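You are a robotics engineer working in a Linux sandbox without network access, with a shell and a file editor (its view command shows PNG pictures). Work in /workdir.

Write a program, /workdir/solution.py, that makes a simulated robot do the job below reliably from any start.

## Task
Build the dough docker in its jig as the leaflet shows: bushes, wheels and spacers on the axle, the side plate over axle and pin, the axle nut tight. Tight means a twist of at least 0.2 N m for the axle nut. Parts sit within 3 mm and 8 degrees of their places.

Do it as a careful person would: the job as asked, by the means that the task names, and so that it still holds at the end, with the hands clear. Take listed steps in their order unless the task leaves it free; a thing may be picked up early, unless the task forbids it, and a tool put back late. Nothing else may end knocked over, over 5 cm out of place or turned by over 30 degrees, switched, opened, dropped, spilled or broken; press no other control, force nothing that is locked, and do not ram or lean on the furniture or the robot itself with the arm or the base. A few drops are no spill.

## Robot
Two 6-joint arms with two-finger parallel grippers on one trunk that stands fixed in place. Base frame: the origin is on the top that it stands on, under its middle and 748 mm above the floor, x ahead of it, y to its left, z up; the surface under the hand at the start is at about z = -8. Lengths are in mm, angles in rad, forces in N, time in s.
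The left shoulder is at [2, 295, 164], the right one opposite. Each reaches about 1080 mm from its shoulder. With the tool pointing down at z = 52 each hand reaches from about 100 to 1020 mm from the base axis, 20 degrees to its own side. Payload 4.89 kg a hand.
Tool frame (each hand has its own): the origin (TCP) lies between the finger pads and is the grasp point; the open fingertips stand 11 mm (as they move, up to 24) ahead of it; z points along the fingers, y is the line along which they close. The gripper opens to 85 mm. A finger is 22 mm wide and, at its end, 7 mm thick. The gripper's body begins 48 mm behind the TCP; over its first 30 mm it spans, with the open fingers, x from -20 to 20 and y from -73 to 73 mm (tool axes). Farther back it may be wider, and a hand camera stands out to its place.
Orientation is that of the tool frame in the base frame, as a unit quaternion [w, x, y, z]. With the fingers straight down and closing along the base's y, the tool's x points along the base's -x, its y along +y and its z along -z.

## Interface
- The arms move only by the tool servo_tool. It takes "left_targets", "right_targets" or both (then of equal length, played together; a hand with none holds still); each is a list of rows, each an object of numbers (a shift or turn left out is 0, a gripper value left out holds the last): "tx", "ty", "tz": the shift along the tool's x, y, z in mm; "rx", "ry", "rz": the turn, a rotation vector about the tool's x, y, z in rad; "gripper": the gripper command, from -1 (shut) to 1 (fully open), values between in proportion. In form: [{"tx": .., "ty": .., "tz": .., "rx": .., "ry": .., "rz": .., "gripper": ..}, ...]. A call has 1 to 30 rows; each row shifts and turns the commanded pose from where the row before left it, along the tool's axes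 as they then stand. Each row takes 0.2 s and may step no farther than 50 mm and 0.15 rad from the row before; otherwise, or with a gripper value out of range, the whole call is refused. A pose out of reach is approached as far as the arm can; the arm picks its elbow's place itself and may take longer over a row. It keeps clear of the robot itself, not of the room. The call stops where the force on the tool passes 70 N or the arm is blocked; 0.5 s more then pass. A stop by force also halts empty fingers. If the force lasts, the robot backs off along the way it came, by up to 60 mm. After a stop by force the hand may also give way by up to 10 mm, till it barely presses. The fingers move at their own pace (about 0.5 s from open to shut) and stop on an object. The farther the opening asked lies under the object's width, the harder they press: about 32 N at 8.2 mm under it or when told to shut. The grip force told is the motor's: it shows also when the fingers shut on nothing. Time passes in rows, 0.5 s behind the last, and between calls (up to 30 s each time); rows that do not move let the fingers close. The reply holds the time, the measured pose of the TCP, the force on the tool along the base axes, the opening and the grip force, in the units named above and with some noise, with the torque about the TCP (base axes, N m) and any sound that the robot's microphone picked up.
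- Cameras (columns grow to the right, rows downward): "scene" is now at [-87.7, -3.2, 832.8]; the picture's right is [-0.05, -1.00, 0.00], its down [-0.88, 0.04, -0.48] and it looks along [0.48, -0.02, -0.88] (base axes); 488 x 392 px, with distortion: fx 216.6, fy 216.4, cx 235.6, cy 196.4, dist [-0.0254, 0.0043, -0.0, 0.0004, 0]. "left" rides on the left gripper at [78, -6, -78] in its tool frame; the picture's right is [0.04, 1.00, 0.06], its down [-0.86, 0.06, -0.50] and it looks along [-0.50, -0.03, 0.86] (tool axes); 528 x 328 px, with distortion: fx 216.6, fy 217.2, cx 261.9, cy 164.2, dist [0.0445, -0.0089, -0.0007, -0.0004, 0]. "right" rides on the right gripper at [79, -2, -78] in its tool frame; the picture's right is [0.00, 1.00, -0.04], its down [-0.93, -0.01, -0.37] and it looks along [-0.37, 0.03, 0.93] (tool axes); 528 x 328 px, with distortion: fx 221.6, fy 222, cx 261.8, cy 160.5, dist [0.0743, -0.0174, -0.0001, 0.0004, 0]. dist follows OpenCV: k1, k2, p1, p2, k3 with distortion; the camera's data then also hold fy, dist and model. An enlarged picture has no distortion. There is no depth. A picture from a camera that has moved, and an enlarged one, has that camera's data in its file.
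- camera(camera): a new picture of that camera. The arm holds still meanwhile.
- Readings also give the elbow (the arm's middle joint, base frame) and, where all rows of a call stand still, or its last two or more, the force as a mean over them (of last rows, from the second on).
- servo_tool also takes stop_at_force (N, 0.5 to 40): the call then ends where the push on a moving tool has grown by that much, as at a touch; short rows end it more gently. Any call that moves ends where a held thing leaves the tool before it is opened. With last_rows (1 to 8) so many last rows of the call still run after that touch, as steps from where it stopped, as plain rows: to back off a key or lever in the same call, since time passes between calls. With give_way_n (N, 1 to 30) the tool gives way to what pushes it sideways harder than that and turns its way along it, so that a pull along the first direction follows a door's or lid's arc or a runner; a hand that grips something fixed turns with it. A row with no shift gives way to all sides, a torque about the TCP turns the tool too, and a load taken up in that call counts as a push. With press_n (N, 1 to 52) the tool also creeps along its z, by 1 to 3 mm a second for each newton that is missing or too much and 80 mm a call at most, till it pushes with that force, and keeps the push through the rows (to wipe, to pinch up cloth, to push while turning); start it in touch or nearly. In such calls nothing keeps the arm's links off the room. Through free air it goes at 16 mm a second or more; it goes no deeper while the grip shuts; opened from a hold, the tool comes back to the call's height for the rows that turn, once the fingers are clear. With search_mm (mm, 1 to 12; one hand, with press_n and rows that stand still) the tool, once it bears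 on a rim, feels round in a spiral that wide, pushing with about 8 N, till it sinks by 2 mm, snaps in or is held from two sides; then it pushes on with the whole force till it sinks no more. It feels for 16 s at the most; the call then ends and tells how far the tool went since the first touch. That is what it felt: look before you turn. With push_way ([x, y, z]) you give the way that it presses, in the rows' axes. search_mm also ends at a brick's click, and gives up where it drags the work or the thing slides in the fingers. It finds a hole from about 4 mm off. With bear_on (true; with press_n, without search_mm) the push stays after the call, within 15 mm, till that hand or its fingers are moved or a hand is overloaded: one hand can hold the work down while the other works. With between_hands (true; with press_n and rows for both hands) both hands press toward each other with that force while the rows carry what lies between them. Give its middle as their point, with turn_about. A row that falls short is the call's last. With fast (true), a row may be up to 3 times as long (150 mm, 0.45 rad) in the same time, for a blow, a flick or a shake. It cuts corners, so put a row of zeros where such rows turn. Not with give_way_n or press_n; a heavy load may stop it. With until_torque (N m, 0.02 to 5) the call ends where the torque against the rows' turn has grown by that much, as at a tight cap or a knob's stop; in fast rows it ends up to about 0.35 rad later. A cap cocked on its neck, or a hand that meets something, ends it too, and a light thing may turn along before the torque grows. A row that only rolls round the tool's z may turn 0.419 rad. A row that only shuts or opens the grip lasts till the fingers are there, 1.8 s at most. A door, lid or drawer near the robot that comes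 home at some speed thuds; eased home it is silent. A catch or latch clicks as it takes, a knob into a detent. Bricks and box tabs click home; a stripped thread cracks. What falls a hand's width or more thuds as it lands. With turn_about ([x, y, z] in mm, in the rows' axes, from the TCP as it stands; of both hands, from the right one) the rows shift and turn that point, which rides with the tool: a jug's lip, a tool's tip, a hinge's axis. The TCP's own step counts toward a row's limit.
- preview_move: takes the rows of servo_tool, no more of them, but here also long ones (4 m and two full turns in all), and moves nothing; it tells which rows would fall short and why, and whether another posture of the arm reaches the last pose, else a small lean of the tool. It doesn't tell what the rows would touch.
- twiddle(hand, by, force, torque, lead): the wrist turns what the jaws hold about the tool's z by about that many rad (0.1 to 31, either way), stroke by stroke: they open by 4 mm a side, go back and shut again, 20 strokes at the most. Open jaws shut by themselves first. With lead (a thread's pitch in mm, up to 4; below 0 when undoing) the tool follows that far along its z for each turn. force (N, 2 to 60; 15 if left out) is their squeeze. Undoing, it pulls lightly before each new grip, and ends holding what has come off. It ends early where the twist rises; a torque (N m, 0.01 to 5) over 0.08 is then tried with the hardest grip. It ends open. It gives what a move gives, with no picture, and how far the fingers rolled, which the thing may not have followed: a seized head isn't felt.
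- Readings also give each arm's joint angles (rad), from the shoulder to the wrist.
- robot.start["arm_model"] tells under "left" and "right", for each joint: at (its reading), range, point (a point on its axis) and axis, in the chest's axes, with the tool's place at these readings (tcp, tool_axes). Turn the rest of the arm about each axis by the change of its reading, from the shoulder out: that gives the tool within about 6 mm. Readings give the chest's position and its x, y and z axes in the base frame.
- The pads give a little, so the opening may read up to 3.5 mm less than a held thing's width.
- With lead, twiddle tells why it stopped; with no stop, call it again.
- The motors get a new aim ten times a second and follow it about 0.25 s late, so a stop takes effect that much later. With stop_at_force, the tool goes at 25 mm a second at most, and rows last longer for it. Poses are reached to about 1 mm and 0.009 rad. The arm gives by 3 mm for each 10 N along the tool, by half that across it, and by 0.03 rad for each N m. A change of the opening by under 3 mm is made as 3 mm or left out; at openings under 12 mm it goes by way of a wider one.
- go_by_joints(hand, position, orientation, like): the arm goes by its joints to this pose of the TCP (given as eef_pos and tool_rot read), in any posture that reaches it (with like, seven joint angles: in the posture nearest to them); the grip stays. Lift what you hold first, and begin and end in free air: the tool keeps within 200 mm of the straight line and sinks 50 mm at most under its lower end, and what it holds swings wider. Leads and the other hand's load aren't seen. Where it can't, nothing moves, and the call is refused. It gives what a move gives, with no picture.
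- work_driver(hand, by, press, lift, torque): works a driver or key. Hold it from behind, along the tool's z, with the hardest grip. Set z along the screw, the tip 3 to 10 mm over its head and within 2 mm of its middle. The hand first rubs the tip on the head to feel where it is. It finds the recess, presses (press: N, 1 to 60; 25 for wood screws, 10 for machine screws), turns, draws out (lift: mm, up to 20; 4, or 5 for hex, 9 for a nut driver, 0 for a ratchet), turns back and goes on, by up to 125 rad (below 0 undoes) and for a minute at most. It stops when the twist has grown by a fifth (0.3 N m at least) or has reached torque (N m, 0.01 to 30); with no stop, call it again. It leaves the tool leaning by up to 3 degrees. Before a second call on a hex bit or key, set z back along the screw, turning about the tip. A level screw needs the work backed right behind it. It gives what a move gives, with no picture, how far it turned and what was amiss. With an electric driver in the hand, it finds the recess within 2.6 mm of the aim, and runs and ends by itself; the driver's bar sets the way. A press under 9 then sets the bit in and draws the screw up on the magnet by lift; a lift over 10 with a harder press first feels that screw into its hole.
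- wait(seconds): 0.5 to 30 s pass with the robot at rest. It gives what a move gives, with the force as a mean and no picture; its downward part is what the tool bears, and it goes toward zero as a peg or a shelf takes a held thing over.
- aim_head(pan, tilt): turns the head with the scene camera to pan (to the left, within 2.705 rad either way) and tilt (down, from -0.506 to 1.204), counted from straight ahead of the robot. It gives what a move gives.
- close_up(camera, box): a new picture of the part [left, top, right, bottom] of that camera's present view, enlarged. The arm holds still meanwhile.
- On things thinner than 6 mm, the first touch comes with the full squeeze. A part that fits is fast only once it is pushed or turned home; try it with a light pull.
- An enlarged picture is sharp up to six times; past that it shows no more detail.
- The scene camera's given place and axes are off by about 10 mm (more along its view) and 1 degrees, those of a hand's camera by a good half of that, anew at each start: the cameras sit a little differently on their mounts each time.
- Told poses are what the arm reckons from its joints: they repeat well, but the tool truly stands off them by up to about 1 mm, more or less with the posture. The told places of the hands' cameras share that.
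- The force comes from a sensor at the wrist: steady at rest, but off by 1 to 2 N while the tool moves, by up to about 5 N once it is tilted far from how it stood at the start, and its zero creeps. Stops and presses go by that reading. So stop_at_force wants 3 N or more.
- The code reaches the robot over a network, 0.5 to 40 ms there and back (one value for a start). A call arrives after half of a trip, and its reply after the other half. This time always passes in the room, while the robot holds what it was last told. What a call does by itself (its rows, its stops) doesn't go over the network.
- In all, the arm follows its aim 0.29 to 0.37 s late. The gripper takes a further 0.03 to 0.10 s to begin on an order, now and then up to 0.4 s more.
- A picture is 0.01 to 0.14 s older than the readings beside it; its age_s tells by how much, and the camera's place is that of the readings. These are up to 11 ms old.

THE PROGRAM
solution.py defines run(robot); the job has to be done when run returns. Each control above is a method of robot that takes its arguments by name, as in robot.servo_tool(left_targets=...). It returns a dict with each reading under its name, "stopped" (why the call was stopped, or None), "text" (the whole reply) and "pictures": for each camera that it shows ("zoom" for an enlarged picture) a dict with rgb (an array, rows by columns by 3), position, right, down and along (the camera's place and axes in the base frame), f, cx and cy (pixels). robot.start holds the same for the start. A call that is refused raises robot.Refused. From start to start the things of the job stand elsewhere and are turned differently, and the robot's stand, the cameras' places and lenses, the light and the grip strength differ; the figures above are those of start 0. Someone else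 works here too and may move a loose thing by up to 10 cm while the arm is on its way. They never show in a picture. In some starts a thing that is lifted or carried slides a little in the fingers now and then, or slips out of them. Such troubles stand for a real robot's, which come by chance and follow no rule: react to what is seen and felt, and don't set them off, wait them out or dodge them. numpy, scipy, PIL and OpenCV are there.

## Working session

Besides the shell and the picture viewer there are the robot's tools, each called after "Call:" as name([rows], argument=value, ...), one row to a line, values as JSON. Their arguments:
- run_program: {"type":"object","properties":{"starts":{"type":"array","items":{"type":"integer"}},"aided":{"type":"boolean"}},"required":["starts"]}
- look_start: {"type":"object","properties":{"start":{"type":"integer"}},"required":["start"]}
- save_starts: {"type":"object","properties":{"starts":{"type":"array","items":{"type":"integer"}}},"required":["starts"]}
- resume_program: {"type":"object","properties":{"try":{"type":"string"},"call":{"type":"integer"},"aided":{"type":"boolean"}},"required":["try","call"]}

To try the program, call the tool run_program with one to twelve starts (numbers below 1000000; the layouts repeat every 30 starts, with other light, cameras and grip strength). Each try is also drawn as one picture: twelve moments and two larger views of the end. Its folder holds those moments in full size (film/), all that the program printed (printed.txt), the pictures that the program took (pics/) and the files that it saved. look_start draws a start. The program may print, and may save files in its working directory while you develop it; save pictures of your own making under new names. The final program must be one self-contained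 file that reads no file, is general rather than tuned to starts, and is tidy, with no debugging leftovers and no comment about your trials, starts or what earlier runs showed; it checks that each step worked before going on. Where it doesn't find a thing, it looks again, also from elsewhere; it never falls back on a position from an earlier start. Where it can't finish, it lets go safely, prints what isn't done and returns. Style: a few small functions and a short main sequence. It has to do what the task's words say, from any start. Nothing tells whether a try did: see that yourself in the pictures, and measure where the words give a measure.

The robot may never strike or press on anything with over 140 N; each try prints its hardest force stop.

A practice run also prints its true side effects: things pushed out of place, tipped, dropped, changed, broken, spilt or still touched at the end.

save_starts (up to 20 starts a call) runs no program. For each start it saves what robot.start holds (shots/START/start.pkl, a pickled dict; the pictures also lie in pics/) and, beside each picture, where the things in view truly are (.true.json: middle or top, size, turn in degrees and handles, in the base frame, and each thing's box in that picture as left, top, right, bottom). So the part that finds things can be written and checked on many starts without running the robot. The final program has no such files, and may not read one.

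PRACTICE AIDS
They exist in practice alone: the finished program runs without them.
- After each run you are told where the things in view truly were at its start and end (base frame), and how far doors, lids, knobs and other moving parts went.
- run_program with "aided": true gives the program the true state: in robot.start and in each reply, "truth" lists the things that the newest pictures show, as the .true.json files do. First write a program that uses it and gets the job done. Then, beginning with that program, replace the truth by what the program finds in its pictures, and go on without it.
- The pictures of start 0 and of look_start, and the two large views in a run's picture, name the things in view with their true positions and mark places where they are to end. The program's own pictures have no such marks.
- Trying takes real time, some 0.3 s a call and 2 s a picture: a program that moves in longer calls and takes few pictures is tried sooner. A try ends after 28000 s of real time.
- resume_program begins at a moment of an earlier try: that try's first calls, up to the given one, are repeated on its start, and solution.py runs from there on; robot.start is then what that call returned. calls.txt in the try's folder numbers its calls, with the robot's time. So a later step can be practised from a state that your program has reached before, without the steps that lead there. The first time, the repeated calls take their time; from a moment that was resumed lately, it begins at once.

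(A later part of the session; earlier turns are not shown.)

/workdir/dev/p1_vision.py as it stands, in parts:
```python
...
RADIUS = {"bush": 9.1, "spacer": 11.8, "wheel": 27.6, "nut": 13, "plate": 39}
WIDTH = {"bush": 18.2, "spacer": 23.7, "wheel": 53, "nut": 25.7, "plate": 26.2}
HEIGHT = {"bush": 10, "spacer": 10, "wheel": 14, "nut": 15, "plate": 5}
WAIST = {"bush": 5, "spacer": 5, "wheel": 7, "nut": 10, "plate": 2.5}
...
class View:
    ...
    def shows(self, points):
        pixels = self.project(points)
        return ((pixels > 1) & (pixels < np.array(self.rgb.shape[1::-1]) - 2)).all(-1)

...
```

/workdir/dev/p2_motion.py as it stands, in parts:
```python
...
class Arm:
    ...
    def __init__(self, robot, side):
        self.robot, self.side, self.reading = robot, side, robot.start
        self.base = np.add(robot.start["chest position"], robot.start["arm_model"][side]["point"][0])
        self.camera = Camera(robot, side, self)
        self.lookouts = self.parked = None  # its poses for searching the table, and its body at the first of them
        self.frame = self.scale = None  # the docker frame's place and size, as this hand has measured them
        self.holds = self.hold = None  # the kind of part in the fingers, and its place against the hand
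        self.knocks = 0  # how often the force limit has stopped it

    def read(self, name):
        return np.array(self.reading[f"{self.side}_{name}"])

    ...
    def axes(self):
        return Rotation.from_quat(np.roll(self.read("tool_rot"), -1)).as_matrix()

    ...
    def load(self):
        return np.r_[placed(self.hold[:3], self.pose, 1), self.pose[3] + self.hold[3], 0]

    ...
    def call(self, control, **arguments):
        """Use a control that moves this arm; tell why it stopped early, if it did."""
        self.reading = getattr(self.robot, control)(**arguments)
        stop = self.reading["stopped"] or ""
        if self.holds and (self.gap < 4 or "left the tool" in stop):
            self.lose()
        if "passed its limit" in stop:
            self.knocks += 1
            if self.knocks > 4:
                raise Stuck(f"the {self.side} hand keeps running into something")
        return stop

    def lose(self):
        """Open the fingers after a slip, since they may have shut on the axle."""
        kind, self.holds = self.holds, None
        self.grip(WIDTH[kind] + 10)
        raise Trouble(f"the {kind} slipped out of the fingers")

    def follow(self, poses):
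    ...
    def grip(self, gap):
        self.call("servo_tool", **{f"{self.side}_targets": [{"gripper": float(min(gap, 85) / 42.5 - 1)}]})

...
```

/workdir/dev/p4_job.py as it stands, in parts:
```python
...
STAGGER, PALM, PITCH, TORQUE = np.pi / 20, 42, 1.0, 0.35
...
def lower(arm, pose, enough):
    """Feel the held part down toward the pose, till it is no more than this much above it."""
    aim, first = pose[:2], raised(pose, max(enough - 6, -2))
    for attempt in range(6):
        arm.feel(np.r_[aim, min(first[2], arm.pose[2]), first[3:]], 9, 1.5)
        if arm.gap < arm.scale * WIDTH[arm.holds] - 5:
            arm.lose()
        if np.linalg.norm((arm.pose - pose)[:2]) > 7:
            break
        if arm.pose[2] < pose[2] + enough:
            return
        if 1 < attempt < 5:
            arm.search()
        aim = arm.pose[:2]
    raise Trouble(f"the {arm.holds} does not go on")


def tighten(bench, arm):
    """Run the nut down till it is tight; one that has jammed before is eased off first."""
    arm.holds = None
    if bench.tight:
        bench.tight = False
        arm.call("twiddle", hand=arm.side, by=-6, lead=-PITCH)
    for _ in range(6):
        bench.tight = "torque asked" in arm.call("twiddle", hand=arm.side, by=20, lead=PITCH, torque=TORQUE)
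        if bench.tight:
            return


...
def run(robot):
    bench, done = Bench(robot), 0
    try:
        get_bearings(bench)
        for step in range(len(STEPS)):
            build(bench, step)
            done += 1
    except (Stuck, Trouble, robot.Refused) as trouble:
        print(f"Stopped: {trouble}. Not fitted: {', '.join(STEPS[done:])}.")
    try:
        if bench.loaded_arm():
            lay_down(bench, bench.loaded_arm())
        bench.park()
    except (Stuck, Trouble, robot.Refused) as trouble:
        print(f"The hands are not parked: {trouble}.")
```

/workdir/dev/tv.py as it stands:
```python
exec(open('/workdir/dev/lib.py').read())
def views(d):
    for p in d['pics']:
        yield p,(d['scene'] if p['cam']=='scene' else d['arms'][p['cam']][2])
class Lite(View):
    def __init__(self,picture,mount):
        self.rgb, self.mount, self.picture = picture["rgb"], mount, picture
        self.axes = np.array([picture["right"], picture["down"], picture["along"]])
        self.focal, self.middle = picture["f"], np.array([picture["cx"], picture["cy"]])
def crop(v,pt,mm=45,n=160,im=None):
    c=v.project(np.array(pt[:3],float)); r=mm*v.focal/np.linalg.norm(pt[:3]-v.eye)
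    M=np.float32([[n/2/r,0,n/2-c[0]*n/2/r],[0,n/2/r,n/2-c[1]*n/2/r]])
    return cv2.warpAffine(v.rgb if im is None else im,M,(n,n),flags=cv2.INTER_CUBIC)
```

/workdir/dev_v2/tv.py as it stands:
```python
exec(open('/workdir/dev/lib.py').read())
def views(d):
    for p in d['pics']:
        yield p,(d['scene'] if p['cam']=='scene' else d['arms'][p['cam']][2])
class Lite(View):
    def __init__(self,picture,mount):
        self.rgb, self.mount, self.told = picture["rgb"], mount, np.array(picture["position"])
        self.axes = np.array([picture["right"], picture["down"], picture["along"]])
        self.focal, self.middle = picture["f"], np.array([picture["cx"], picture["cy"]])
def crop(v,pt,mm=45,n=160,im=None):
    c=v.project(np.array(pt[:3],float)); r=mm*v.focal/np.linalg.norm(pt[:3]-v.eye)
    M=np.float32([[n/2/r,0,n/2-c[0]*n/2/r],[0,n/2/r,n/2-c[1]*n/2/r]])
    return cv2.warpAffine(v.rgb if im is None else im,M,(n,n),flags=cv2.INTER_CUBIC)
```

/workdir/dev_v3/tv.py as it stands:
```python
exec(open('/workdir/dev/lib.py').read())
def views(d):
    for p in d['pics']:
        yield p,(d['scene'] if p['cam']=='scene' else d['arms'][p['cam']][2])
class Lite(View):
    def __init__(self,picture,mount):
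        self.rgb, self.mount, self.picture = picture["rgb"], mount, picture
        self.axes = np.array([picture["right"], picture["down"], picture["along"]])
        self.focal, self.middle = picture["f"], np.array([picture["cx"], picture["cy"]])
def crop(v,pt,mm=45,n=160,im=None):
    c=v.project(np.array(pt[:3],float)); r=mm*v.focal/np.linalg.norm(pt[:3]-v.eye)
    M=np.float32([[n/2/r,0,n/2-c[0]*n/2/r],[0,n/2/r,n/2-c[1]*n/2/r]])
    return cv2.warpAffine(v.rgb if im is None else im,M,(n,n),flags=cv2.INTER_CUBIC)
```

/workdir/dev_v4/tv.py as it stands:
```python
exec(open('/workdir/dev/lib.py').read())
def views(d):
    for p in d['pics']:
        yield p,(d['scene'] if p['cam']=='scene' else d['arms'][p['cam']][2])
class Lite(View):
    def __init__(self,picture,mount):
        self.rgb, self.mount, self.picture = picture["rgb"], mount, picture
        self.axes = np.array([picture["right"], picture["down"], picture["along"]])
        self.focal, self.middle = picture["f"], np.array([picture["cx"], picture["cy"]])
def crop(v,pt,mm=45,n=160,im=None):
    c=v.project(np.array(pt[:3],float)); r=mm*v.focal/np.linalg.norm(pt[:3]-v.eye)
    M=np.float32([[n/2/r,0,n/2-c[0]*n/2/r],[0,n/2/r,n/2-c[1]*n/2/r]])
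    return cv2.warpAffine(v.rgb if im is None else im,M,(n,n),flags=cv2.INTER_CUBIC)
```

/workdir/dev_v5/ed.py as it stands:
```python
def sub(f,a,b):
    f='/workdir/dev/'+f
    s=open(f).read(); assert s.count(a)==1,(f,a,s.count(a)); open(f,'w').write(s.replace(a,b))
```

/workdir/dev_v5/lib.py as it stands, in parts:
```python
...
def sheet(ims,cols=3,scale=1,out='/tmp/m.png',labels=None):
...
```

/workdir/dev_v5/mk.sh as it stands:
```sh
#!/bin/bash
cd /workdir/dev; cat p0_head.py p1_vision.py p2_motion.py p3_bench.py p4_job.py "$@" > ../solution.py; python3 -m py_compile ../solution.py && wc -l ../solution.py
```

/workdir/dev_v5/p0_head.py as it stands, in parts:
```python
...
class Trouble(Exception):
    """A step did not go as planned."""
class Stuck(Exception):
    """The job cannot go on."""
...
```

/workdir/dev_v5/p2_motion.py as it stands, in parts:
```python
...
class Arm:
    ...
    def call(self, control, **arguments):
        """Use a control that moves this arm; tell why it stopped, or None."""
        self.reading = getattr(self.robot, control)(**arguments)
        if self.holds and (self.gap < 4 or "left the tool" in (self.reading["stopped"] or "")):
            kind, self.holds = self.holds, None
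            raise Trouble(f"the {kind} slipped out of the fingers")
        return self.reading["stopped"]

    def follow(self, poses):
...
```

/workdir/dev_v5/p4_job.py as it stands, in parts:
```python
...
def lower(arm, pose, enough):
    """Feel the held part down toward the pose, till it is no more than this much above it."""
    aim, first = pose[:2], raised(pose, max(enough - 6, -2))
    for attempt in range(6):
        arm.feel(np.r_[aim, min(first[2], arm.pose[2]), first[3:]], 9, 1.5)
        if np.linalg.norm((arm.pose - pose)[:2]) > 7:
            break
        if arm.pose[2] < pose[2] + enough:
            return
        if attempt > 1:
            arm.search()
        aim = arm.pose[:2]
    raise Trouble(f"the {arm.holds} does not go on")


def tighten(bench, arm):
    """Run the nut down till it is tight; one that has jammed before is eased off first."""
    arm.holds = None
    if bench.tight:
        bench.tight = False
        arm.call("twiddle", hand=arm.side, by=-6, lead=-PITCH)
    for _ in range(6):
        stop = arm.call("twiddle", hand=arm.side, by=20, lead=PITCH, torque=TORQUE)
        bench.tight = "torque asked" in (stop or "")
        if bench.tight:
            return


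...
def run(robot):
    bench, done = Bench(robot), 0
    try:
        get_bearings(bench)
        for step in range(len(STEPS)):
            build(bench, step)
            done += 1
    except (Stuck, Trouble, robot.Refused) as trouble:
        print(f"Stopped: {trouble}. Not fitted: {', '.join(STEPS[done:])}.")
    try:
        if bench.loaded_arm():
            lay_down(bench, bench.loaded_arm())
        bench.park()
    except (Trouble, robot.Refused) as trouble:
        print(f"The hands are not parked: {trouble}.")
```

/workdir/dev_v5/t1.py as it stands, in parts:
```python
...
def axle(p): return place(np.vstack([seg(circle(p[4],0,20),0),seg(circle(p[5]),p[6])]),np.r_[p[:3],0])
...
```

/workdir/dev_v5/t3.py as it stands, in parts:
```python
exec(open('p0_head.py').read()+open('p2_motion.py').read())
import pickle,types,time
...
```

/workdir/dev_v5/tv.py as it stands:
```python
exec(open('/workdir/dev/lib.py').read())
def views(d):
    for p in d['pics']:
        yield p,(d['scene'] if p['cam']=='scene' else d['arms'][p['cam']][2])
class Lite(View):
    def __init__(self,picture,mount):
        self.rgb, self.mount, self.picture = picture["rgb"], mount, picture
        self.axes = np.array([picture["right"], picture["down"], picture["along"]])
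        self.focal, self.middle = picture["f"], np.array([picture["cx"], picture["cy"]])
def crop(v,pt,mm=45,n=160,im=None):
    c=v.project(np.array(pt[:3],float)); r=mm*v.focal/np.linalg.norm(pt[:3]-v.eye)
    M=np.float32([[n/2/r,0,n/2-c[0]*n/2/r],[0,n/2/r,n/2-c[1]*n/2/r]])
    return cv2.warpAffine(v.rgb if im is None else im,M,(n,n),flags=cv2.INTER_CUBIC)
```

Call:
run_program(starts=[4231,15012,16033,17054,18075,19096,20117,21138,22159,23180,24201,25222])

```text
start 4231: the program ran to its end; ended at 979 s after 533 calls; force stops 0; side effects: none; picture: runs/034_start4231/film.png
truly, at the start (base frame, mm): pin wheel middle [383.0, 175.0, 5.0], turned -147.0 degrees; spacer ring middle [201.0, -41.0, 3.0], turned -176.0 degrees; pin wheel middle [249.0, -151.0, 5.0], turned 42.0 degrees; spacer ring middle [459.0, -432.0, 3.0], turned -49.0 degrees; pin wheel middle [95.0, 165.0, 5.0], turned 80.0 degrees; spacer ring middle [352.0, -157.0, 3.0], turned -138.0 degrees; pin wheel middle [243.0, 337.0, 5.0], turned -177.0 degrees; spacer ring middle [216.0, 21.0, 3.0], turned -57.0 degrees; pin wheel middle [321.0, 53.0, 5.0], turned -175.0 degrees; end bush middle [383.0, -432.0, 3.0], turned -23.0 degrees; side plate middle [281.0, -391.0, 0.0], turned 36.0 degrees; axle nut middle [233.0, -293.0, 5.0], turned 6.0 degrees; leaflet middle [636.0, 2.0, 141.0], turned -77.0 degrees; docker frame middle [363.0, -62.0, 86.0], turned -86.0 degrees
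truly, at the end (base frame, mm): end bush middle [279.0, -67.0, 138.0], turned 155.0 degrees; pin wheel middle [280.0, -67.0, 34.0], turned -147.0 degrees; pin wheel middle [279.0, -67.0, 80.0], turned 102.0 degrees; spacer ring middle [280.0, -67.0, 46.0], turned -39.0 degrees; pin wheel middle [280.0, -67.0, 126.0], turned 67.0 degrees; spacer ring middle [279.0, -67.0, 69.0], turned 174.0 degrees; pin wheel middle [279.0, -67.0, 103.0], turned -168.0 degrees; pin wheel middle [279.0, -67.0, 57.0], turned -164.0 degrees; end bush middle [279.0, -67.0, 23.0], turned -26.0 degrees; side plate middle [304.0, -65.0, 147.0], turned -177.0 degrees; axle nut middle [279.0, -67.0, 156.0], turned -3.0 degrees; wooden rest middle [452.0, -226.0, 5.0], turned -55.0 degrees
step 12: the plate slipped out of the fingers
step 13: the nut has slid in the fingers
real 1983 s, 533 calls, 130 pics

start 15012: the program ran to its end; ended at 1108 s after 615 calls; force stops 0; side effects: none; picture: runs/034_start15012/film.png
truly, at the start (base frame, mm): pin wheel middle [239.0, 368.0, 1.0], turned 12.0 degrees; spacer ring middle [497.0, -57.0, -1.0], turned 32.0 degrees; pin wheel middle [228.0, -71.0, 1.0], turned 32.0 degrees; pin wheel middle [337.0, 345.0, 1.0], turned -172.0 degrees; spacer ring middle [163.0, 42.0, -1.0], turned 102.0 degrees; pin wheel middle [62.0, 259.0, 1.0], turned -57.0 degrees; spacer ring middle [319.0, -96.0, -1.0], turned 52.0 degrees; pin wheel middle [277.0, 24.0, 1.0], turned -120.0 degrees; end bush middle [406.0, 89.0, -1.0], turned 150.0 degrees; side plate middle [412.0, -102.0, -4.0], turned -107.0 degrees; axle nut middle [135.0, -181.0, 1.0], turned -73.0 degrees; leaflet middle [514.0, 353.0, 125.0], turned -78.0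 degrees; wooden rest middle [421.0, 10.0, 2.0], turned -82.0 degrees; docker frame middle [290.0, 162.0, 79.0], turned -75.0 degrees
truly, at the end (base frame, mm): pin wheel middle [239.0, 368.0, 1.0], turned 12.0 degrees; spacer ring middle [211.0, 141.0, 62.0], turned 56.0 degrees; pin wheel middle [212.0, 141.0, 51.0], turned 98.0 degrees; pin wheel middle [212.0, 141.0, 29.0], turned -175.0 degrees; pin wheel middle [212.0, 140.0, 96.0], turned -12.0 degrees; spacer ring middle [212.0, 141.0, 40.0], turned 64.0 degrees; pin wheel middle [211.0, 141.0, 74.0], turned -105.0 degrees; end bush middle [211.0, 141.0, 18.0], turned 83.0 degrees; side plate middle [412.0, -102.0, -4.0], turned -107.0 degrees; axle nut middle [135.0, -181.0, 1.0], turned -73.0 degrees; leaflet middle [514.0, 353.0, 125.0], turned -78.0 degrees
step 2: the fingers missed the wheel
step 4: the wheel has slid in the fingers
Stopped: no spacer is to be seen. Not fitted: spacer, wheel, bush, plate, nut.
real 2210 s, 615 calls, 277 pics

start 16033: the program ran to its end; ended at 1049 s after 573 calls; force stops 0; side effects: none; picture: runs/034_start16033/film.png
truly, at the start (base frame, mm): pin wheel middle [315.0, 262.0, 5.0], turned -83.0 degrees; spacer ring middle [403.0, -202.0, 3.0], turned -5.0 degrees; pin wheel middle [422.0, -35.0, 5.0], turned -119.0 degrees; spacer ring middle [468.0, 127.0, 3.0], turned -66.0 degrees; pin wheel middle [232.0, 308.0, 5.0], turned 114.0 degrees; spacer ring middle [414.0, -154.0, 3.0], turned 24.0 degrees; pin wheel middle [434.0, 340.0, 5.0], turned 48.0 degrees; spacer ring middle [320.0, 166.0, 3.0], turned 35.0 degrees; pin wheel middle [101.0, -188.0, 5.0], turned 112.0 degrees; side plate middle [209.0, -170.0, 0.0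], turned 159.0 degrees; axle nut middle [203.0, 414.0, 5.0], turned -5.0 degrees; leaflet middle [616.0, -28.0, 141.0], turned -106.0 degrees; docker frame middle [367.0, 62.0, 87.0], turned -105.0 degrees; wooden rest middle [342.0, -117.0, 5.0], turned -127.0 degrees
truly, at the end (base frame, mm): end bush middle [286.0, 83.0, 139.0], turned -31.0 degrees; pin wheel middle [286.0, 83.0, 58.0], turned -77.0 degrees; spacer ring middle [286.0, 84.0, 46.0], turned -77.0 degrees; pin wheel middle [286.0, 83.0, 81.0], turned 156.0 degrees; spacer ring middle [286.0, 83.0, 92.0], turned -12.0 degrees; pin wheel middle [286.0, 83.0, 127.0], turned 85.0 degrees; spacer ring middle [285.0, 84.0, 69.0], turned 15.0 degrees; pin wheel middle [285.0, 84.0, 35.0], turned 13.0 degrees; spacer ring middle [286.0, 83.0, 116.0], turned 2.0 degrees; pin wheel middle [286.0, 83.0, 104.0], turned 69.0 degrees; side plate middle [311.0, 77.0, 148.0], turned 165.0 degrees; axle nut middle [286.0, 84.0, 158.0], turned -72.0 degrees
step 1: the fingers missed the bush
real 2318 s, 573 calls, 167 pics

start 17054: the program ran to its end; ended at 951 s after 526 calls; force stops 0; side effects: none; picture: runs/034_start17054/film.png
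truly, at the start (base frame, mm): pin wheel middle [95.0, 49.0, 0.0], turned -161.0 degrees; spacer ring middle [402.0, -4.0, -2.0], turned -104.0 degrees; pin wheel middle [133.0, 239.0, 0.0], turned -112.0 degrees; spacer ring middle [272.0, -50.0, -2.0], turned -29.0 degrees; pin wheel middle [129.0, 122.0, 0.0], turned 155.0 degrees; spacer ring middle [197.0, -118.0, -2.0], turned 121.0 degrees; pin wheel middle [226.0, 388.0, 0.0], turned -93.0 degrees; spacer ring middle [313.0, -185.0, -2.0], turned -48.0 degrees; pin wheel middle [276.0, 275.0, 0.0], turned -141.0 degrees; end bush middle [340.0, -1.0, -2.0], turned 57.0 degrees; side plate middle [364.0, -210.0, -4.0], turned 92.0 degrees; axle nut middle [189.0, -176.0, 1.0], turned 18.0 degrees; leaflet middle [575.0, 203.0, 124.0], turned -82.0 degrees; wooden rest middle [365.0, -84.0, 0.0], turned -114.0 degrees; docker frame middle [303.0, 80.0, 83.0], turned -79.0 degrees
truly, at the end (base frame, mm): pin wheel middle [220.0, 65.0, 77.0], turned -140.0 degrees; spacer ring middle [219.0, 65.0, 111.0], turned -96.0 degrees; pin wheel middle [220.0, 65.0, 100.0], turned -88.0 degrees; spacer ring middle [219.0, 66.0, 88.0], turned -22.0 degrees; pin wheel middle [219.0, 65.0, 30.0], turned 146.0 degrees; pin wheel middle [219.0, 65.0, 123.0], turned -107.0 degrees; spacer ring middle [219.0, 65.0, 42.0], turned -34.0 degrees; pin wheel middle [220.0, 65.0, 53.0], turned 89.0 degrees; end bush middle [219.0, 65.0, 135.0], turned -60.0 degrees; side plate middle [244.0, 70.0, 144.0], turned -169.0 degrees; axle nut middle [219.0, 65.0, 154.0], turned -32.0 degrees; leaflet middle [575.0, 203.0, 124.0], turned -82.0 degrees
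step 9: the fingers missed the spacer
real 1898 s, 526 calls, 158 pics

start 18075: the program ran to its end; ended at 1104 s after 590 calls; force stops 0; side effects: none; picture: runs/034_start18075/film.png
truly, at the start (base frame, mm): 
truly, at the end (base frame, mm): pin wheel middle [290.0, 1.0, 33.0], turned 148.0 degrees; pin wheel middle [290.0, 1.0, 79.0], turned -32.0 degrees; pin wheel middle [290.0, 1.0, 102.0], turned -122.0 degrees; pin wheel middle [290.0, 1.0, 56.0], turned -86.0 degrees; pin wheel middle [290.0, 1.0, 126.0], turned -140.0 degrees; end bush middle [290.0, 1.0, 138.0], turned 90.0 degrees; side plate middle [314.0, 7.0, 147.0], turned -168.0 degrees; axle nut middle [290.0, 1.0, 157.0], turned -25.0 degrees; leaflet middle [642.0, 135.0, 120.0], turned -80.0 degrees
step 3: the fingers missed the spacer
step 12: the plate slipped out of the fingers
step 12: the left hand finds no clear way
step 12: the plate slipped out of the fingers
real 2327 s, 590 calls, 197 pics

start 19096: the program ran to its end; ended at 1414 s after 685 calls; force stops 0; side effects: none; picture: runs/034_start19096/film.png
truly, at the start (base frame, mm): end bush middle [535.0, -208.0, -2.0], turned -154.0 degrees; pin wheel middle [424.0, -166.0, 0.0], turned 155.0 degrees; spacer ring middle [298.0, -254.0, -2.0], turned 98.0 degrees; pin wheel middle [323.0, 183.0, 0.0], turned 26.0 degrees; spacer ring middle [174.0, -116.0, -2.0], turned 106.0 degrees; pin wheel middle [257.0, 320.0, 0.0], turned -172.0 degrees; spacer ring middle [178.0, 84.0, -2.0], turned 160.0 degrees; pin wheel middle [167.0, -3.0, 0.0], turned -1.0 degrees; spacer ring middle [306.0, -17.0, -2.0], turned 150.0 degrees; pin wheel middle [228.0, 165.0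, 0.0], turned -120.0 degrees; end bush middle [505.0, -132.0, -2.0], turned -74.0 degrees; side plate middle [269.0, 319.0, 9.0], turned 131.0 degrees; docker frame middle [356.0, 72.0, 82.0], turned -77.0 degrees; leaflet middle [578.0, 149.0, 126.0], turned -78.0 degrees; wooden rest middle [444.0, -30.0, 0.0], turned -63.0 degrees
truly, at the end (base frame, mm): pin wheel middle [273.0, 54.0, 53.0], turned 170.0 degrees; pin wheel middle [273.0, 54.0, 30.0], turned 38.0 degrees; pin wheel middle [273.0, 54.0, 123.0], turned 40.0 degrees; pin wheel middle [273.0, 54.0, 100.0], turned -13.0 degrees; pin wheel middle [273.0, 54.0, 76.0], turned -103.0 degrees; end bush middle [273.0, 54.0, 135.0], turned -59.0 degrees; side plate middle [298.0, 59.0, 144.0], turned -167.0 degrees; axle nut middle [273.0, 54.0, 153.0], turned 34.0 degrees; leaflet middle [578.0, 149.0, 126.0], turned -78.0 degrees
step 3: the fingers missed the spacer
step 12: the plate slipped out of the fingers
real 3045 s, 685 calls, 270 pics

start 20117: the program ran to its end; ended at 1061 s after 596 calls; force stops 0; side effects: none; picture: runs/034_start20117/film.png
truly, at the start (base frame, mm): 
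truly, at the end (base frame, mm): end bush middle [171.0, -55.0, 21.0], turned 123.0 degrees; pin wheel middle [171.0, -55.0, 79.0], turned -58.0 degrees; pin wheel middle [171.0, -55.0, 56.0], turned 68.0 degrees; pin wheel middle [171.0, -55.0, 126.0], turned 50.0 degrees; spacer ring middle [171.0, -55.0, 44.0], turned -159.0 degrees; pin wheel middle [171.0, -55.0, 33.0], turned -165.0 degrees; pin wheel middle [171.0, -55.0, 102.0], turned -39.0 degrees; end bush middle [171.0, -55.0, 137.0], turned 44.0 degrees; side plate middle [196.0, -61.0, 146.0], turned -13.0 degrees; axle nut middle [172.0, -55.0, 156.0], turned -152.0 degrees; leaflet middle [524.0, -129.0, 131.0], turned -105.0 degrees
real 2214 s, 596 calls, 185 pics

start 21138: the program ran to its end; ended at 1114 s after 574 calls; force stops 0; side effects: none; picture: runs/034_start21138/film.png
truly, at the start (base frame, mm): end bush middle [356.0, -104.0, 2.0], turned -126.0 degrees; pin wheel middle [414.0, -247.0, 4.0], turned -21.0 degrees; spacer ring middle [320.0, -20.0, 2.0], turned -126.0 degrees; pin wheel middle [90.0, 283.0, 4.0], turned 67.0 degrees; spacer ring middle [452.0, -184.0, 2.0], turned -105.0 degrees; pin wheel middle [170.0, -22.0, 4.0], turned -67.0 degrees; spacer ring middle [334.0, -70.0, 2.0], turned -98.0 degrees; pin wheel middle [236.0, 243.0, 4.0], turned 37.0 degrees; spacer ring middle [361.0, -325.0, 2.0], turned -66.0 degrees; pin wheel middle [320.0, 138.0, 4.0], turned -72.0 degrees; end bush middle [438.0, -326.0, 2.0], turned 107.0 degrees; side plate middle [260.0, -217.0, 0.0], turned -25.0 degrees; axle nut middle [166.0, 119.0, 5.0], turned -117.0 degrees; docker frame middle [375.0, 52.0, 87.0], turned -81.0 degrees; leaflet middle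 [643.0, -15.0, 132.0], turned -80.0 degrees; wooden rest middle [437.0, -44.0, 4.0], turned -139.0 degrees
truly, at the end (base frame, mm): end bush middle [291.0, 38.0, 140.0], turned -115.0 degrees; pin wheel middle [291.0, 39.0, 35.0], turned -35.0 degrees; pin wheel middle [291.0, 38.0, 128.0], turned 71.0 degrees; pin wheel middle [290.0, 38.0, 58.0], turned -18.0 degrees; pin wheel middle [290.0, 38.0, 105.0], turned 53.0 degrees; pin wheel middle [291.0, 38.0, 81.0], turned 1.0 degrees; side plate middle [315.0, 42.0, 149.0], turned 9.0 degrees; axle nut middle [291.0, 38.0, 159.0], turned -30.0 degrees
step 1: the fingers missed the bush
real 2411 s, 574 calls, 192 pics

start 22159: the program ran to its end; ended at 883 s after 497 calls; force stops 0; side effects: none; picture: runs/034_start22159/film.png
truly, at the start (base frame, mm): end bush middle [334.0, 65.0, 2.0], turned 142.0 degrees; pin wheel middle [329.0, -293.0, 4.0], turned 1.0 degrees; spacer ring middle [388.0, -233.0, 2.0], turned -13.0 degrees; pin wheel middle [344.0, -132.0, 4.0], turned -136.0 degrees; spacer ring middle [252.0, 33.0, 2.0], turned -141.0 degrees; pin wheel middle [392.0, 199.0, 4.0], turned 9.0 degrees; spacer ring middle [166.0, -69.0, 2.0], turned 113.0 degrees; pin wheel middle [463.0, 97.0, 4.0], turned -76.0 degrees; spacer ring middle [495.0, -155.0, 2.0], turned -53.0 degrees; pin wheel middle [214.0, 245.0, 4.0], turned -130.0 degrees; end bush middle [535.0, -255.0, 2.0], turned -37.0 degrees; side plate middle [286.0, 153.0, 0.0], turned 4.0 degrees; axle nut middle [253.0, -189.0, 4.0], turned -26.0 degrees; leaflet middle [628.0, 117.0, 124.0], turned -84.0 degrees; wooden rest middle [419.0, -108.0, 4.0], turned -78.0 degrees; docker frame middle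 [353.0, -17.0, 84.0], turned -79.0 degrees
truly, at the end (base frame, mm): end bush middle [272.0, -33.0, 135.0], turned -176.0 degrees; pin wheel middle [272.0, -33.0, 33.0], turned 4.0 degrees; spacer ring middle [272.0, -33.0, 44.0], turned 7.0 degrees; pin wheel middle [272.0, -33.0, 78.0], turned -142.0 degrees; pin wheel middle [272.0, -33.0, 56.0], turned 22.0 degrees; pin wheel middle [272.0, -33.0, 101.0], turned 21.0 degrees; spacer ring middle [272.0, -33.0, 67.0], turned -40.0 degrees; pin wheel middle [272.0, -33.0, 124.0], turned -141.0 degrees; end bush middle [272.0, -33.0, 22.0], turned -23.0 degrees; side plate middle [296.0, -28.0, 144.0], turned 12.0 degrees; axle nut middle [272.0, -33.0, 153.0], turned 93.0 degrees; leaflet middle [628.0, 117.0, 124.0], turned -84.0 degrees
step 3: the fingers missed the spacer
step 10: the wheel has slid in the fingers
real 1731 s, 497 calls, 126 pics

start 23180: the program ran to its end; ended at 2352 s after 1170 calls; force stops 0; side effects: none; picture: runs/034_start23180/film.png
truly, at the start (base frame, mm): pin wheel middle [312.0, 407.0, 1.0], turned 107.0 degrees; spacer ring middle [177.0, 121.0, -1.0], turned -99.0 degrees; pin wheel middle [129.0, 80.0, 1.0], turned 34.0 degrees; spacer ring middle [373.0, -71.0, -1.0], turned 94.0 degrees; pin wheel middle [292.0, 119.0, 1.0], turned 131.0 degrees; spacer ring middle [496.0, -289.0, -1.0], turned 124.0 degrees; pin wheel middle [432.0, 154.0, 1.0], turned 137.0 degrees; spacer ring middle [244.0, -282.0, -1.0], turned 124.0 degrees; pin wheel middle [638.0, -200.0, 1.0], turned 35.0 degrees; end bush middle [306.0, -258.0, -1.0], turned 1.0 degrees; side plate middle [274.0, 245.0, 7.0], turned 96.0 degrees; axle nut middle [271.0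, -126.0, 2.0], turned -13.0 degrees; docker frame middle [365.0, 13.0, 84.0], turned -80.0 degrees; leaflet middle [629.0, 90.0, 129.0], turned -84.0 degrees; wooden rest middle [464.0, -185.0, 1.0], turned -49.0 degrees
truly, at the end (base frame, mm): end bush middle [282.0, -2.0, 136.0], turned -171.0 degrees; pin wheel middle [281.0, -2.0, 125.0], turned 109.0 degrees; pin wheel middle [281.0, -2.0, 78.0], turned 39.0 degrees; spacer ring middle [282.0, -2.0, 90.0], turned 35.0 degrees; pin wheel middle [281.0, -2.0, 55.0], turned 163.0 degrees; spacer ring middle [281.0, -2.0, 66.0], turned 111.0 degrees; pin wheel middle [281.0, -2.0, 31.0], turned 145.0 degrees; pin wheel middle [281.0, -2.0, 101.0], turned -53.0 degrees; end bush middle [282.0, -2.0, 20.0], turned 11.0 degrees; side plate middle [306.0, 2.0, 145.0], turned -170.0 degrees; axle nut middle [282.0, -2.0, 155.0], turned -85.0 degrees
step 3: the spacer slipped out of the fingers
step 5: the fingers missed the spacer
step 8: the wheel has slid in the fingers
step 11: the bush slipped out of the fingers
step 11: the bush is not where it was seen
step 11: something is in the way at the bush
step 11: the bush slipped out of the fingers
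step 11: something is in the way at the bush
step 11: the bush slipped out of the fingers
real 4517 s, 1170 calls, 625 pics

start 24201: the program ran to its end; ended at 1070 s after 604 calls; force stops 0; side effects: none; picture: runs/034_start24201/film.png
truly, at the start (base frame, mm): pin wheel middle [404.0, 14.0, 6.0], turned -114.0 degrees; pin wheel middle [162.0, 209.0, 6.0], turned -92.0 degrees; spacer ring middle [171.0, -218.0, 4.0], turned 117.0 degrees; pin wheel middle [325.0, 119.0, 6.0], turned -86.0 degrees; pin wheel middle [427.0, 191.0, 6.0], turned 50.0 degrees; spacer ring middle [325.0, -455.0, 4.0], turned -117.0 degrees; pin wheel middle [472.0, -346.0, 6.0], turned -99.0 degrees; side plate middle [209.0, -435.0, 2.0], turned 100.0 degrees; axle nut middle [291.0, 233.0, 7.0], turned -150.0 degrees; leaflet middle [663.0, -206.0, 125.0], turned -90.0 degrees; docker frame middle [373.0, -117.0, 90.0], turned -95.0 degrees; wooden rest middle [414.0, -262.0, 6.0], turned -64.0 degrees
truly, at the end (base frame, mm): pin wheel middle [287.0, -109.0, 108.0], turned -105.0 degrees; pin wheel middle [287.0, -109.0, 132.0], turned -123.0 degrees; pin wheel middle [287.0, -109.0, 84.0], turned -86.0 degrees; pin wheel middle [287.0, -109.0, 61.0], turned 41.0 degrees; pin wheel middle [287.0, -109.0, 37.0], turned -86.0 degrees; end bush middle [287.0, -109.0, 144.0], turned -171.0 degrees; side plate middle [313.0, -110.0, 153.0], turned 174.0 degrees; axle nut middle [287.0, -109.0, 163.0], turned -147.0 degrees; leaflet middle [663.0, -206.0, 125.0], turned -90.0 degrees; wooden rest middle [414.0, -262.0, 6.0], turned -64.0 degrees; docker frame middle [374.0, -117.0, 90.0], turned -95.0 degrees
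step 8: the wheel has slid in the fingers
step 12: the plate slipped out of the fingers
real 2034 s, 604 calls, 171 pics

start 25222: the program ran to its end; ended at 1000 s after 513 calls; force stops 0; side effects: none; picture: runs/034_start25222/film.png
truly, at the start (base frame, mm): pin wheel middle [200.0, -67.0, 3.0], turned 40.0 degrees; pin wheel middle [410.0, 266.0, 3.0], turned -11.0 degrees; spacer ring middle [254.0, -280.0, 2.0], turned 70.0 degrees; pin wheel middle [524.0, 181.0, 3.0], turned -93.0 degrees; pin wheel middle [305.0, 244.0, 3.0], turned -103.0 degrees; pin wheel middle [331.0, -34.0, 3.0], turned -75.0 degrees; side plate middle [396.0, -174.0, -1.0], turned 41.0 degrees; axle nut middle [451.0, -100.0, 4.0], turned 166.0 degrees; leaflet middle [654.0, -24.0, 127.0], turned -100.0 degrees; docker frame middle [371.0, 58.0, 82.0], turned -101.0 degrees; wooden rest middle [382.0, -107.0, 4.0], turned -101.0 degrees
truly, at the end (base frame, mm): end bush middle [291.0, 74.0, 132.0], turned 152.0 degrees; pin wheel middle [291.0, 74.0, 98.0], turned 34.0 degrees; pin wheel middle [291.0, 74.0, 76.0], turned -126.0 degrees; pin wheel middle [291.0, 74.0, 121.0], turned 163.0 degrees; side plate middle [315.0, 69.0, 141.0], turned -11.0 degrees; axle nut middle [291.0, 74.0, 150.0], turned -178.0 degrees
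step 7: the spacer is not where it was seen
step 9: the spacer is not where it was seen
real 2041 s, 513 calls, 143 pics
```

```bash
cd /workdir; if ! grep -q "def lose" dev/p2_motion.py; then python3 - <<'E'
exec(open('dev/ed.py').read())
sub('p4_job.py','''WIDTH = {"bush": 18.2, "spacer": 23.7, "wheel": 53, "nut": 25.7, "plate": 26.2}
''','')
sub('p1_vision.py','''HEIGHT = {"bush": 10,''','''WIDTH = {"bush": 18.2, "spacer": 23.7, "wheel": 53, "nut": 25.7, "plate": 26.2}
HEIGHT = {"bush": 10,''')
sub('p2_motion.py','''        if self.holds and (self.gap < 4 or "left the tool" in (self.reading["stopped"] or "")):
            kind, self.holds = self.holds, None
            raise Trouble(f"the {kind} slipped out of the fingers")
        return self.reading["stopped"]
''','''        stop = self.reading["stopped"] or ""
        if self.holds and (self.gap < 4 or "left the tool" in stop):
            self.lose()
        if "passed its limit" in stop:
            self.knocks += 1
            if self.knocks > 4:
                raise Stuck(f"the {self.side} hand keeps running into something")
        return stop

    def lose(self):
        """Open the fingers after a slip, since they may have shut on the axle."""
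        kind, self.holds = self.holds, None
        self.grip(WIDTH[kind] + 10)
        raise Trouble(f"the {kind} slipped out of the fingers")
''')
sub('p2_motion.py','tell why it stopped, or None.','tell why it stopped early, if it did.')
sub('p2_motion.py','''its place against the hand
''','''its place against the hand
        self.knocks = 0  # how often the force limit has stopped it
''')
sub('p4_job.py','''        stop = arm.call("twiddle", hand=arm.side, by=20, lead=PITCH, torque=TORQUE)
        bench.tight = "torque asked" in (stop or "")
''','''        bench.tight = "torque asked" in arm.call("twiddle", hand=arm.side, by=20, lead=PITCH, torque=TORQUE)
''')
sub('p4_job.py','''        if np.linalg.norm((arm.pose - pose)[:2]) > 7:
''','''        if arm.gap < arm.scale * WIDTH[arm.holds] - 5:
            arm.lose()
        if np.linalg.norm((arm.pose - pose)[:2]) > 7:
''')
sub('p4_job.py','''        if attempt > 1:
''','''        if 1 < attempt < 5:
''')
sub('p4_job.py','''    except (Trouble, robot.Refused) as trouble:
        print(f"The hands''','''    except (Stuck, Trouble, robot.Refused) as trouble:
        print(f"The hands''')
print('edits ok')
E
fi; grep -n "lose()\|knocks" dev/p[0-4]_*.py; grep "SURVEY\|FIX" runs/034_start15012/log.txt | cut -c1-700; grep -m1 SURVEY runs/024_start12/log.txt | cut -c1-700; grep "spacer" runs/024_start12/log.txt | grep "> take" | cut -c1-120
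```

```text
edits ok
dev/p2_motion.py:68:        self.knocks = 0  # how often the force limit has stopped it
dev/p2_motion.py:146:            self.lose()
dev/p2_motion.py:148:            self.knocks += 1
dev/p2_motion.py:149:            if self.knocks > 4:
dev/p4_job.py:388:            arm.lose()
SURVEY bush 10 ((bush,[109.2 200.7 -6.4 0.00 0.00]),(bush,[396.7 88.5 -6.4 0.00 0.00]),(wheel,[67.3 253.7 -6.4 0.25 0.00]),(wheel,[273.2 26.8 -6.4 0.41 0.00]),(wheel,[226.8 -65.2 -6.4 0.55 0.00]),(spacer,[163.5 44.5 -6.4 0.00 0.00]),(spacer,[313.8 -88.7 -6.4 0.00 0.00]),(wheel,[330.5 334.5 -6.4 0.14 0.00]),(plate,[403.8 -93.3 -6.4 1.27 0.00]),(spacer,[484.4 -52.0 -6.4 0.00 0.00])) wood 215 cpu 18
SURVEY wheel 9 ((wheel,[67.3 253.7 -6.4 0.25 0.00]),(wheel,[273.2 26.8 -6.4 0.41 0.00]),(wheel,[226.7 -65.2 -6.4 0.55 0.00]),(wheel,[293.7 290.5 -6.4 0.17 0.00]),(spacer,[163.4 44.5 -6.4 0.00 0.00]),(spacer,[313.9 -88.7 -6.4 0.00 0.00]),(bush,[109.2 200.7 -6.4 0.00 0.00]),(plate,[403.9 -93.2 -6.4 1.28 0.00]),(spacer,[484.4 -52.0 -6.4 0.00 0.00])) wood 232 cpu 52
SURVEY spacer 2 ((bush,[109.2 200.7 -6.4 0.00 0.00]),(plate,[412.7 -101.2 -6.4 1.27 0.00])) wood 612 cpu 24
SURVEY spacer 3 ((bush,[109.2 200.7 -6.4 0.00 0.00]),(wheel,[238.3 368.1 -6.4 0.21 0.00]),(plate,[412.1 -101.0 -6.4 1.27 0.00])) wood 450 cpu 69
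SURVEY spacer 4 ((bush,[106.2 206.2 -6.4 0.00 0.00]),(wheel,[238.5 369.3 -6.4 0.21 0.00]),(nut,[135.0 -180.3 -6.4 0.00 0.00]),(plate,[412.7 -101.6 -6.4 1.28 0.00])) wood 292 cpu 72
SURVEY spacer 4 ((wheel,[239.0 368.5 -5.7 0.22 0.00]),(nut,[135.0 -180.4 -6.4 0.00 0.00]),(bush,[109.2 200.7 -6.4 0.00 0.00]),(plate,[412.5 -101.3 -6.4 1.27 0.00])) wood 628 cpu 59
SURVEY spacer 4 ((nut,[135.0 -180.4 -6.4 0.00 0.00]),(bush,[109.2 200.7 -6.4 0.00 0.00]),(wheel,[238.6 368.1 -6.4 0.21 0.00]),(plate,[411.9 -101.1 -6.4 1.27 0.00])) wood 425 cpu 61
SURVEY spacer 4 ((bush,[105.9 206.0 -6.4 0.00 0.00]),(wheel,[238.3 369.3 -6.4 0.21 0.00]),(nut,[134.7 -180.0 -6.4 0.00 0.00]),(plate,[412.5 -101.5 -6.4 1.28 0.00])) wood 261 cpu 72
FIX [260.0 200.0 -6.4 0.23 0.00] {'back wall': ('[260.0 200.0 -6.4 0.23 0.00]', 1), 'end wall': ('[260.0 200.0 -5.0 -1.34 0.00]', 1), 'leaflet': ('[504.0 344.0 -6.4 0.21 0.00]', np.float64(0.94)), 'jig': ('[211.6 141.3 -6.4 0.26 0.00]', np.float64(0.932))} [('[212.1 140.9 -5.7 0.26 0.00]', np.float64(0.9269741472797812), '[6.4 -2.9 -2.8 0.53 -0.49 0.70]'), ('[211.6 141.2 -6.4 0.26 0.00]', np.float64(0.9320432980514244), '[1.4 -2.4 -10.8 0.18 -0.88 0.24]')]
SURVEY bush 11 ((bush,[105.8 205.0 -6.2 0.00 0.00]),(bush,[405.9 88.2 -6.2 0.00 0.00]),(wheel,[62.0 260.5 -6.2 0.25 0.00]),(wheel,[227.9 -72.2 -6.2 0.55 0.00]),(spacer,[318.4 -96.5 -6.2 0.00 0.00]),(nut,[133.9 -182.3 -6.2 0.00 0.00]),(wheel,[276.7 23.9 -6.2 0.41 0.00]),(spacer,[162.0 42.2 -6.2 0.00 0.00]),(wheel,[337.5 345.5 -6.2 0.14 0.00]),(plate,[411.9 -102.6 -6.2 1.27 0.00]),(spacer,[496.9 -58.5 -6.2 0.00 0.00])) wood 199 cpu 15
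> take (spacer,(right,[319.2 -95.3 -6.2 0.00 0.00],[319.2 -95.3 19.2 0.00 0.00],22.1,36.1,True,0.0,0.0))
> take (spacer,(right,[497.3 -57.2 -6.2 0.00 0.00],[497.3 -57.2 19.2 0.00 0.00],22.1,36.1,True,0.0,0.0))
> take (spacer,(left,[162.8 41.9 -7.0 0.00 0.00],[162.8 41.9 18.4 0.63 0.00],22.1,36.1,True,0.0,0.0))
> take (spacer,(right,[89.8 17.8 -6.2 0.00 0.00],[93.7 15.0 21.3 2.51 -0.30],22.1,36.1,False,-0.3,0.0))
> take (spacer,(left,[200.1 0.5 -7.0 0.00 0.00],[200.1 0.5 18.4 -0.00 0.00],22.1,36.1,True,0.0,0.0))
```

View /workdir/runs/034_start15012/film.png

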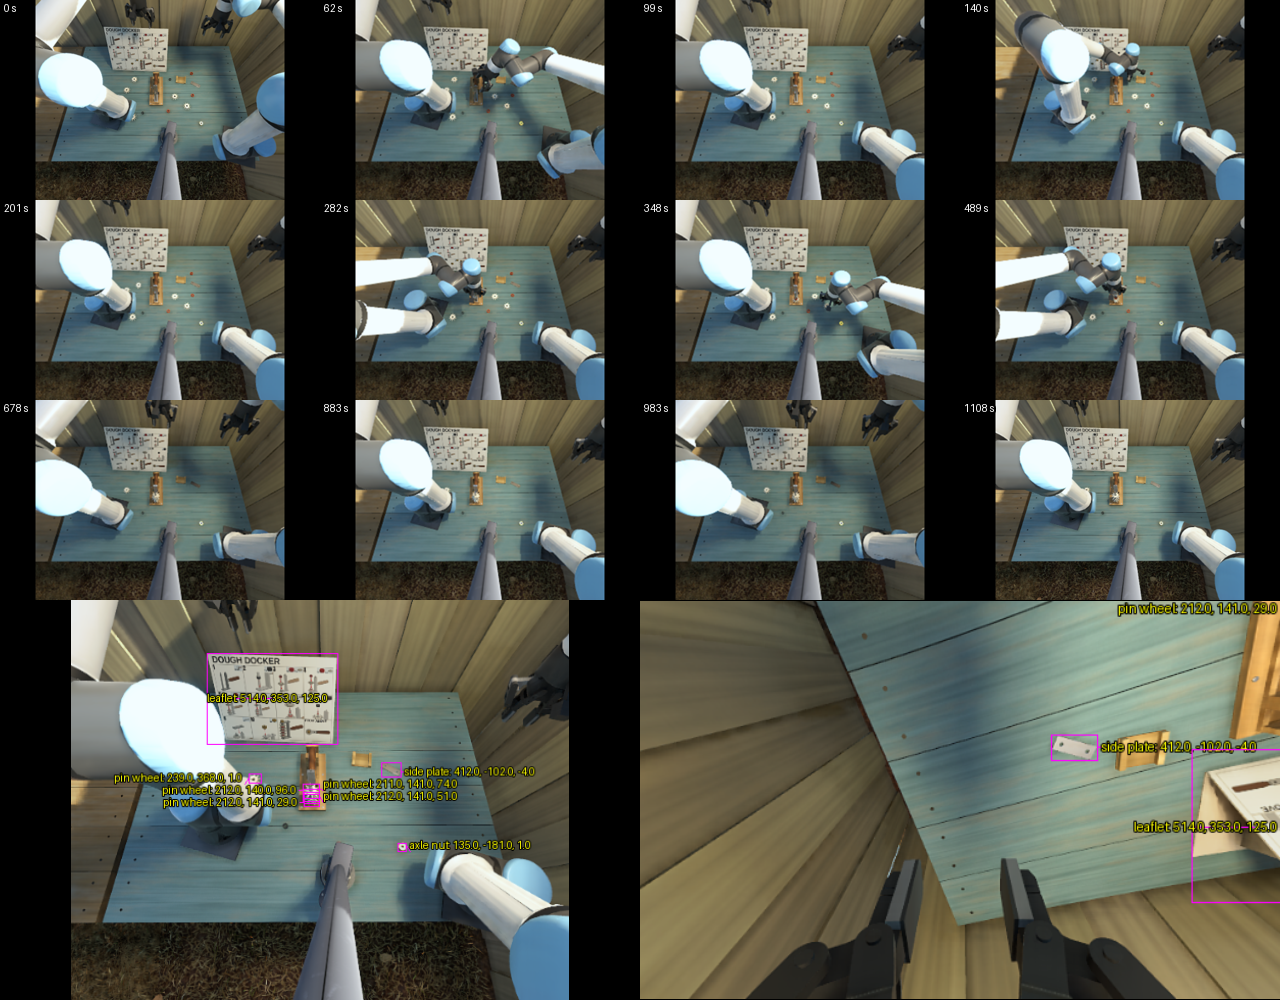

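```bash
cd /workdir; cat > dev/seen.py <<'E'
exec(open('/workdir/dev/tv.py').read())
ims=[];lab=[]
for run in ('034_start15012','024_start12'):
    d=pickle.load(open(f'/workdir/runs/{run}/dbg.pkl','rb')); pt=np.array([90,18,-1.]); first=d['sights'][0]['call']
    for p,m in views(d):
        v=Lite(p,m)
        if p['call']>first and v.shows(pt) and (pt-v.eye)@v.axes[2]>0 and len(ims)<36:
            ims.append(crop(v,pt,70,150)); lab.append('%s %d %s %.1f'%(run[-3:],p['call'],p['cam'],v.focal/np.linalg.norm(pt-v.eye)))
sheet(ims,9,1,labels=lab)
E
python3 dev/seen.py; grep "SURVEY spacer" runs/024_start12/log.txt | cut -c1-120
```

```text
SURVEY spacer 3 ((nut,[133.8 -182.3 -6.2 0.00 0.00]),(bush,[105.8 204.9 -6.2 0.00 0.00]),(plate,[412.5 -100.3 -6.2 1.27 
SURVEY spacer 4 ((nut,[133.9 -182.3 -6.2 0.00 0.00]),(bush,[105.8 204.9 -6.2 0.00 0.00]),(wheel,[239.1 369.6 -6.2 0.21 0
SURVEY spacer 4 ((bush,[107.7 206.9 -6.2 0.00 0.00]),(wheel,[239.8 369.7 -6.2 0.21 0.00]),(nut,[135.1 -180.2 -6.2 0.00 0
SURVEY spacer 5 ((spacer,[89.9 19.6 -6.2 0.00 0.00]),(bush,[105.8 204.9 -6.2 0.00 0.00]),(wheel,[239.3 368.8 -6.2 0.21 0
```

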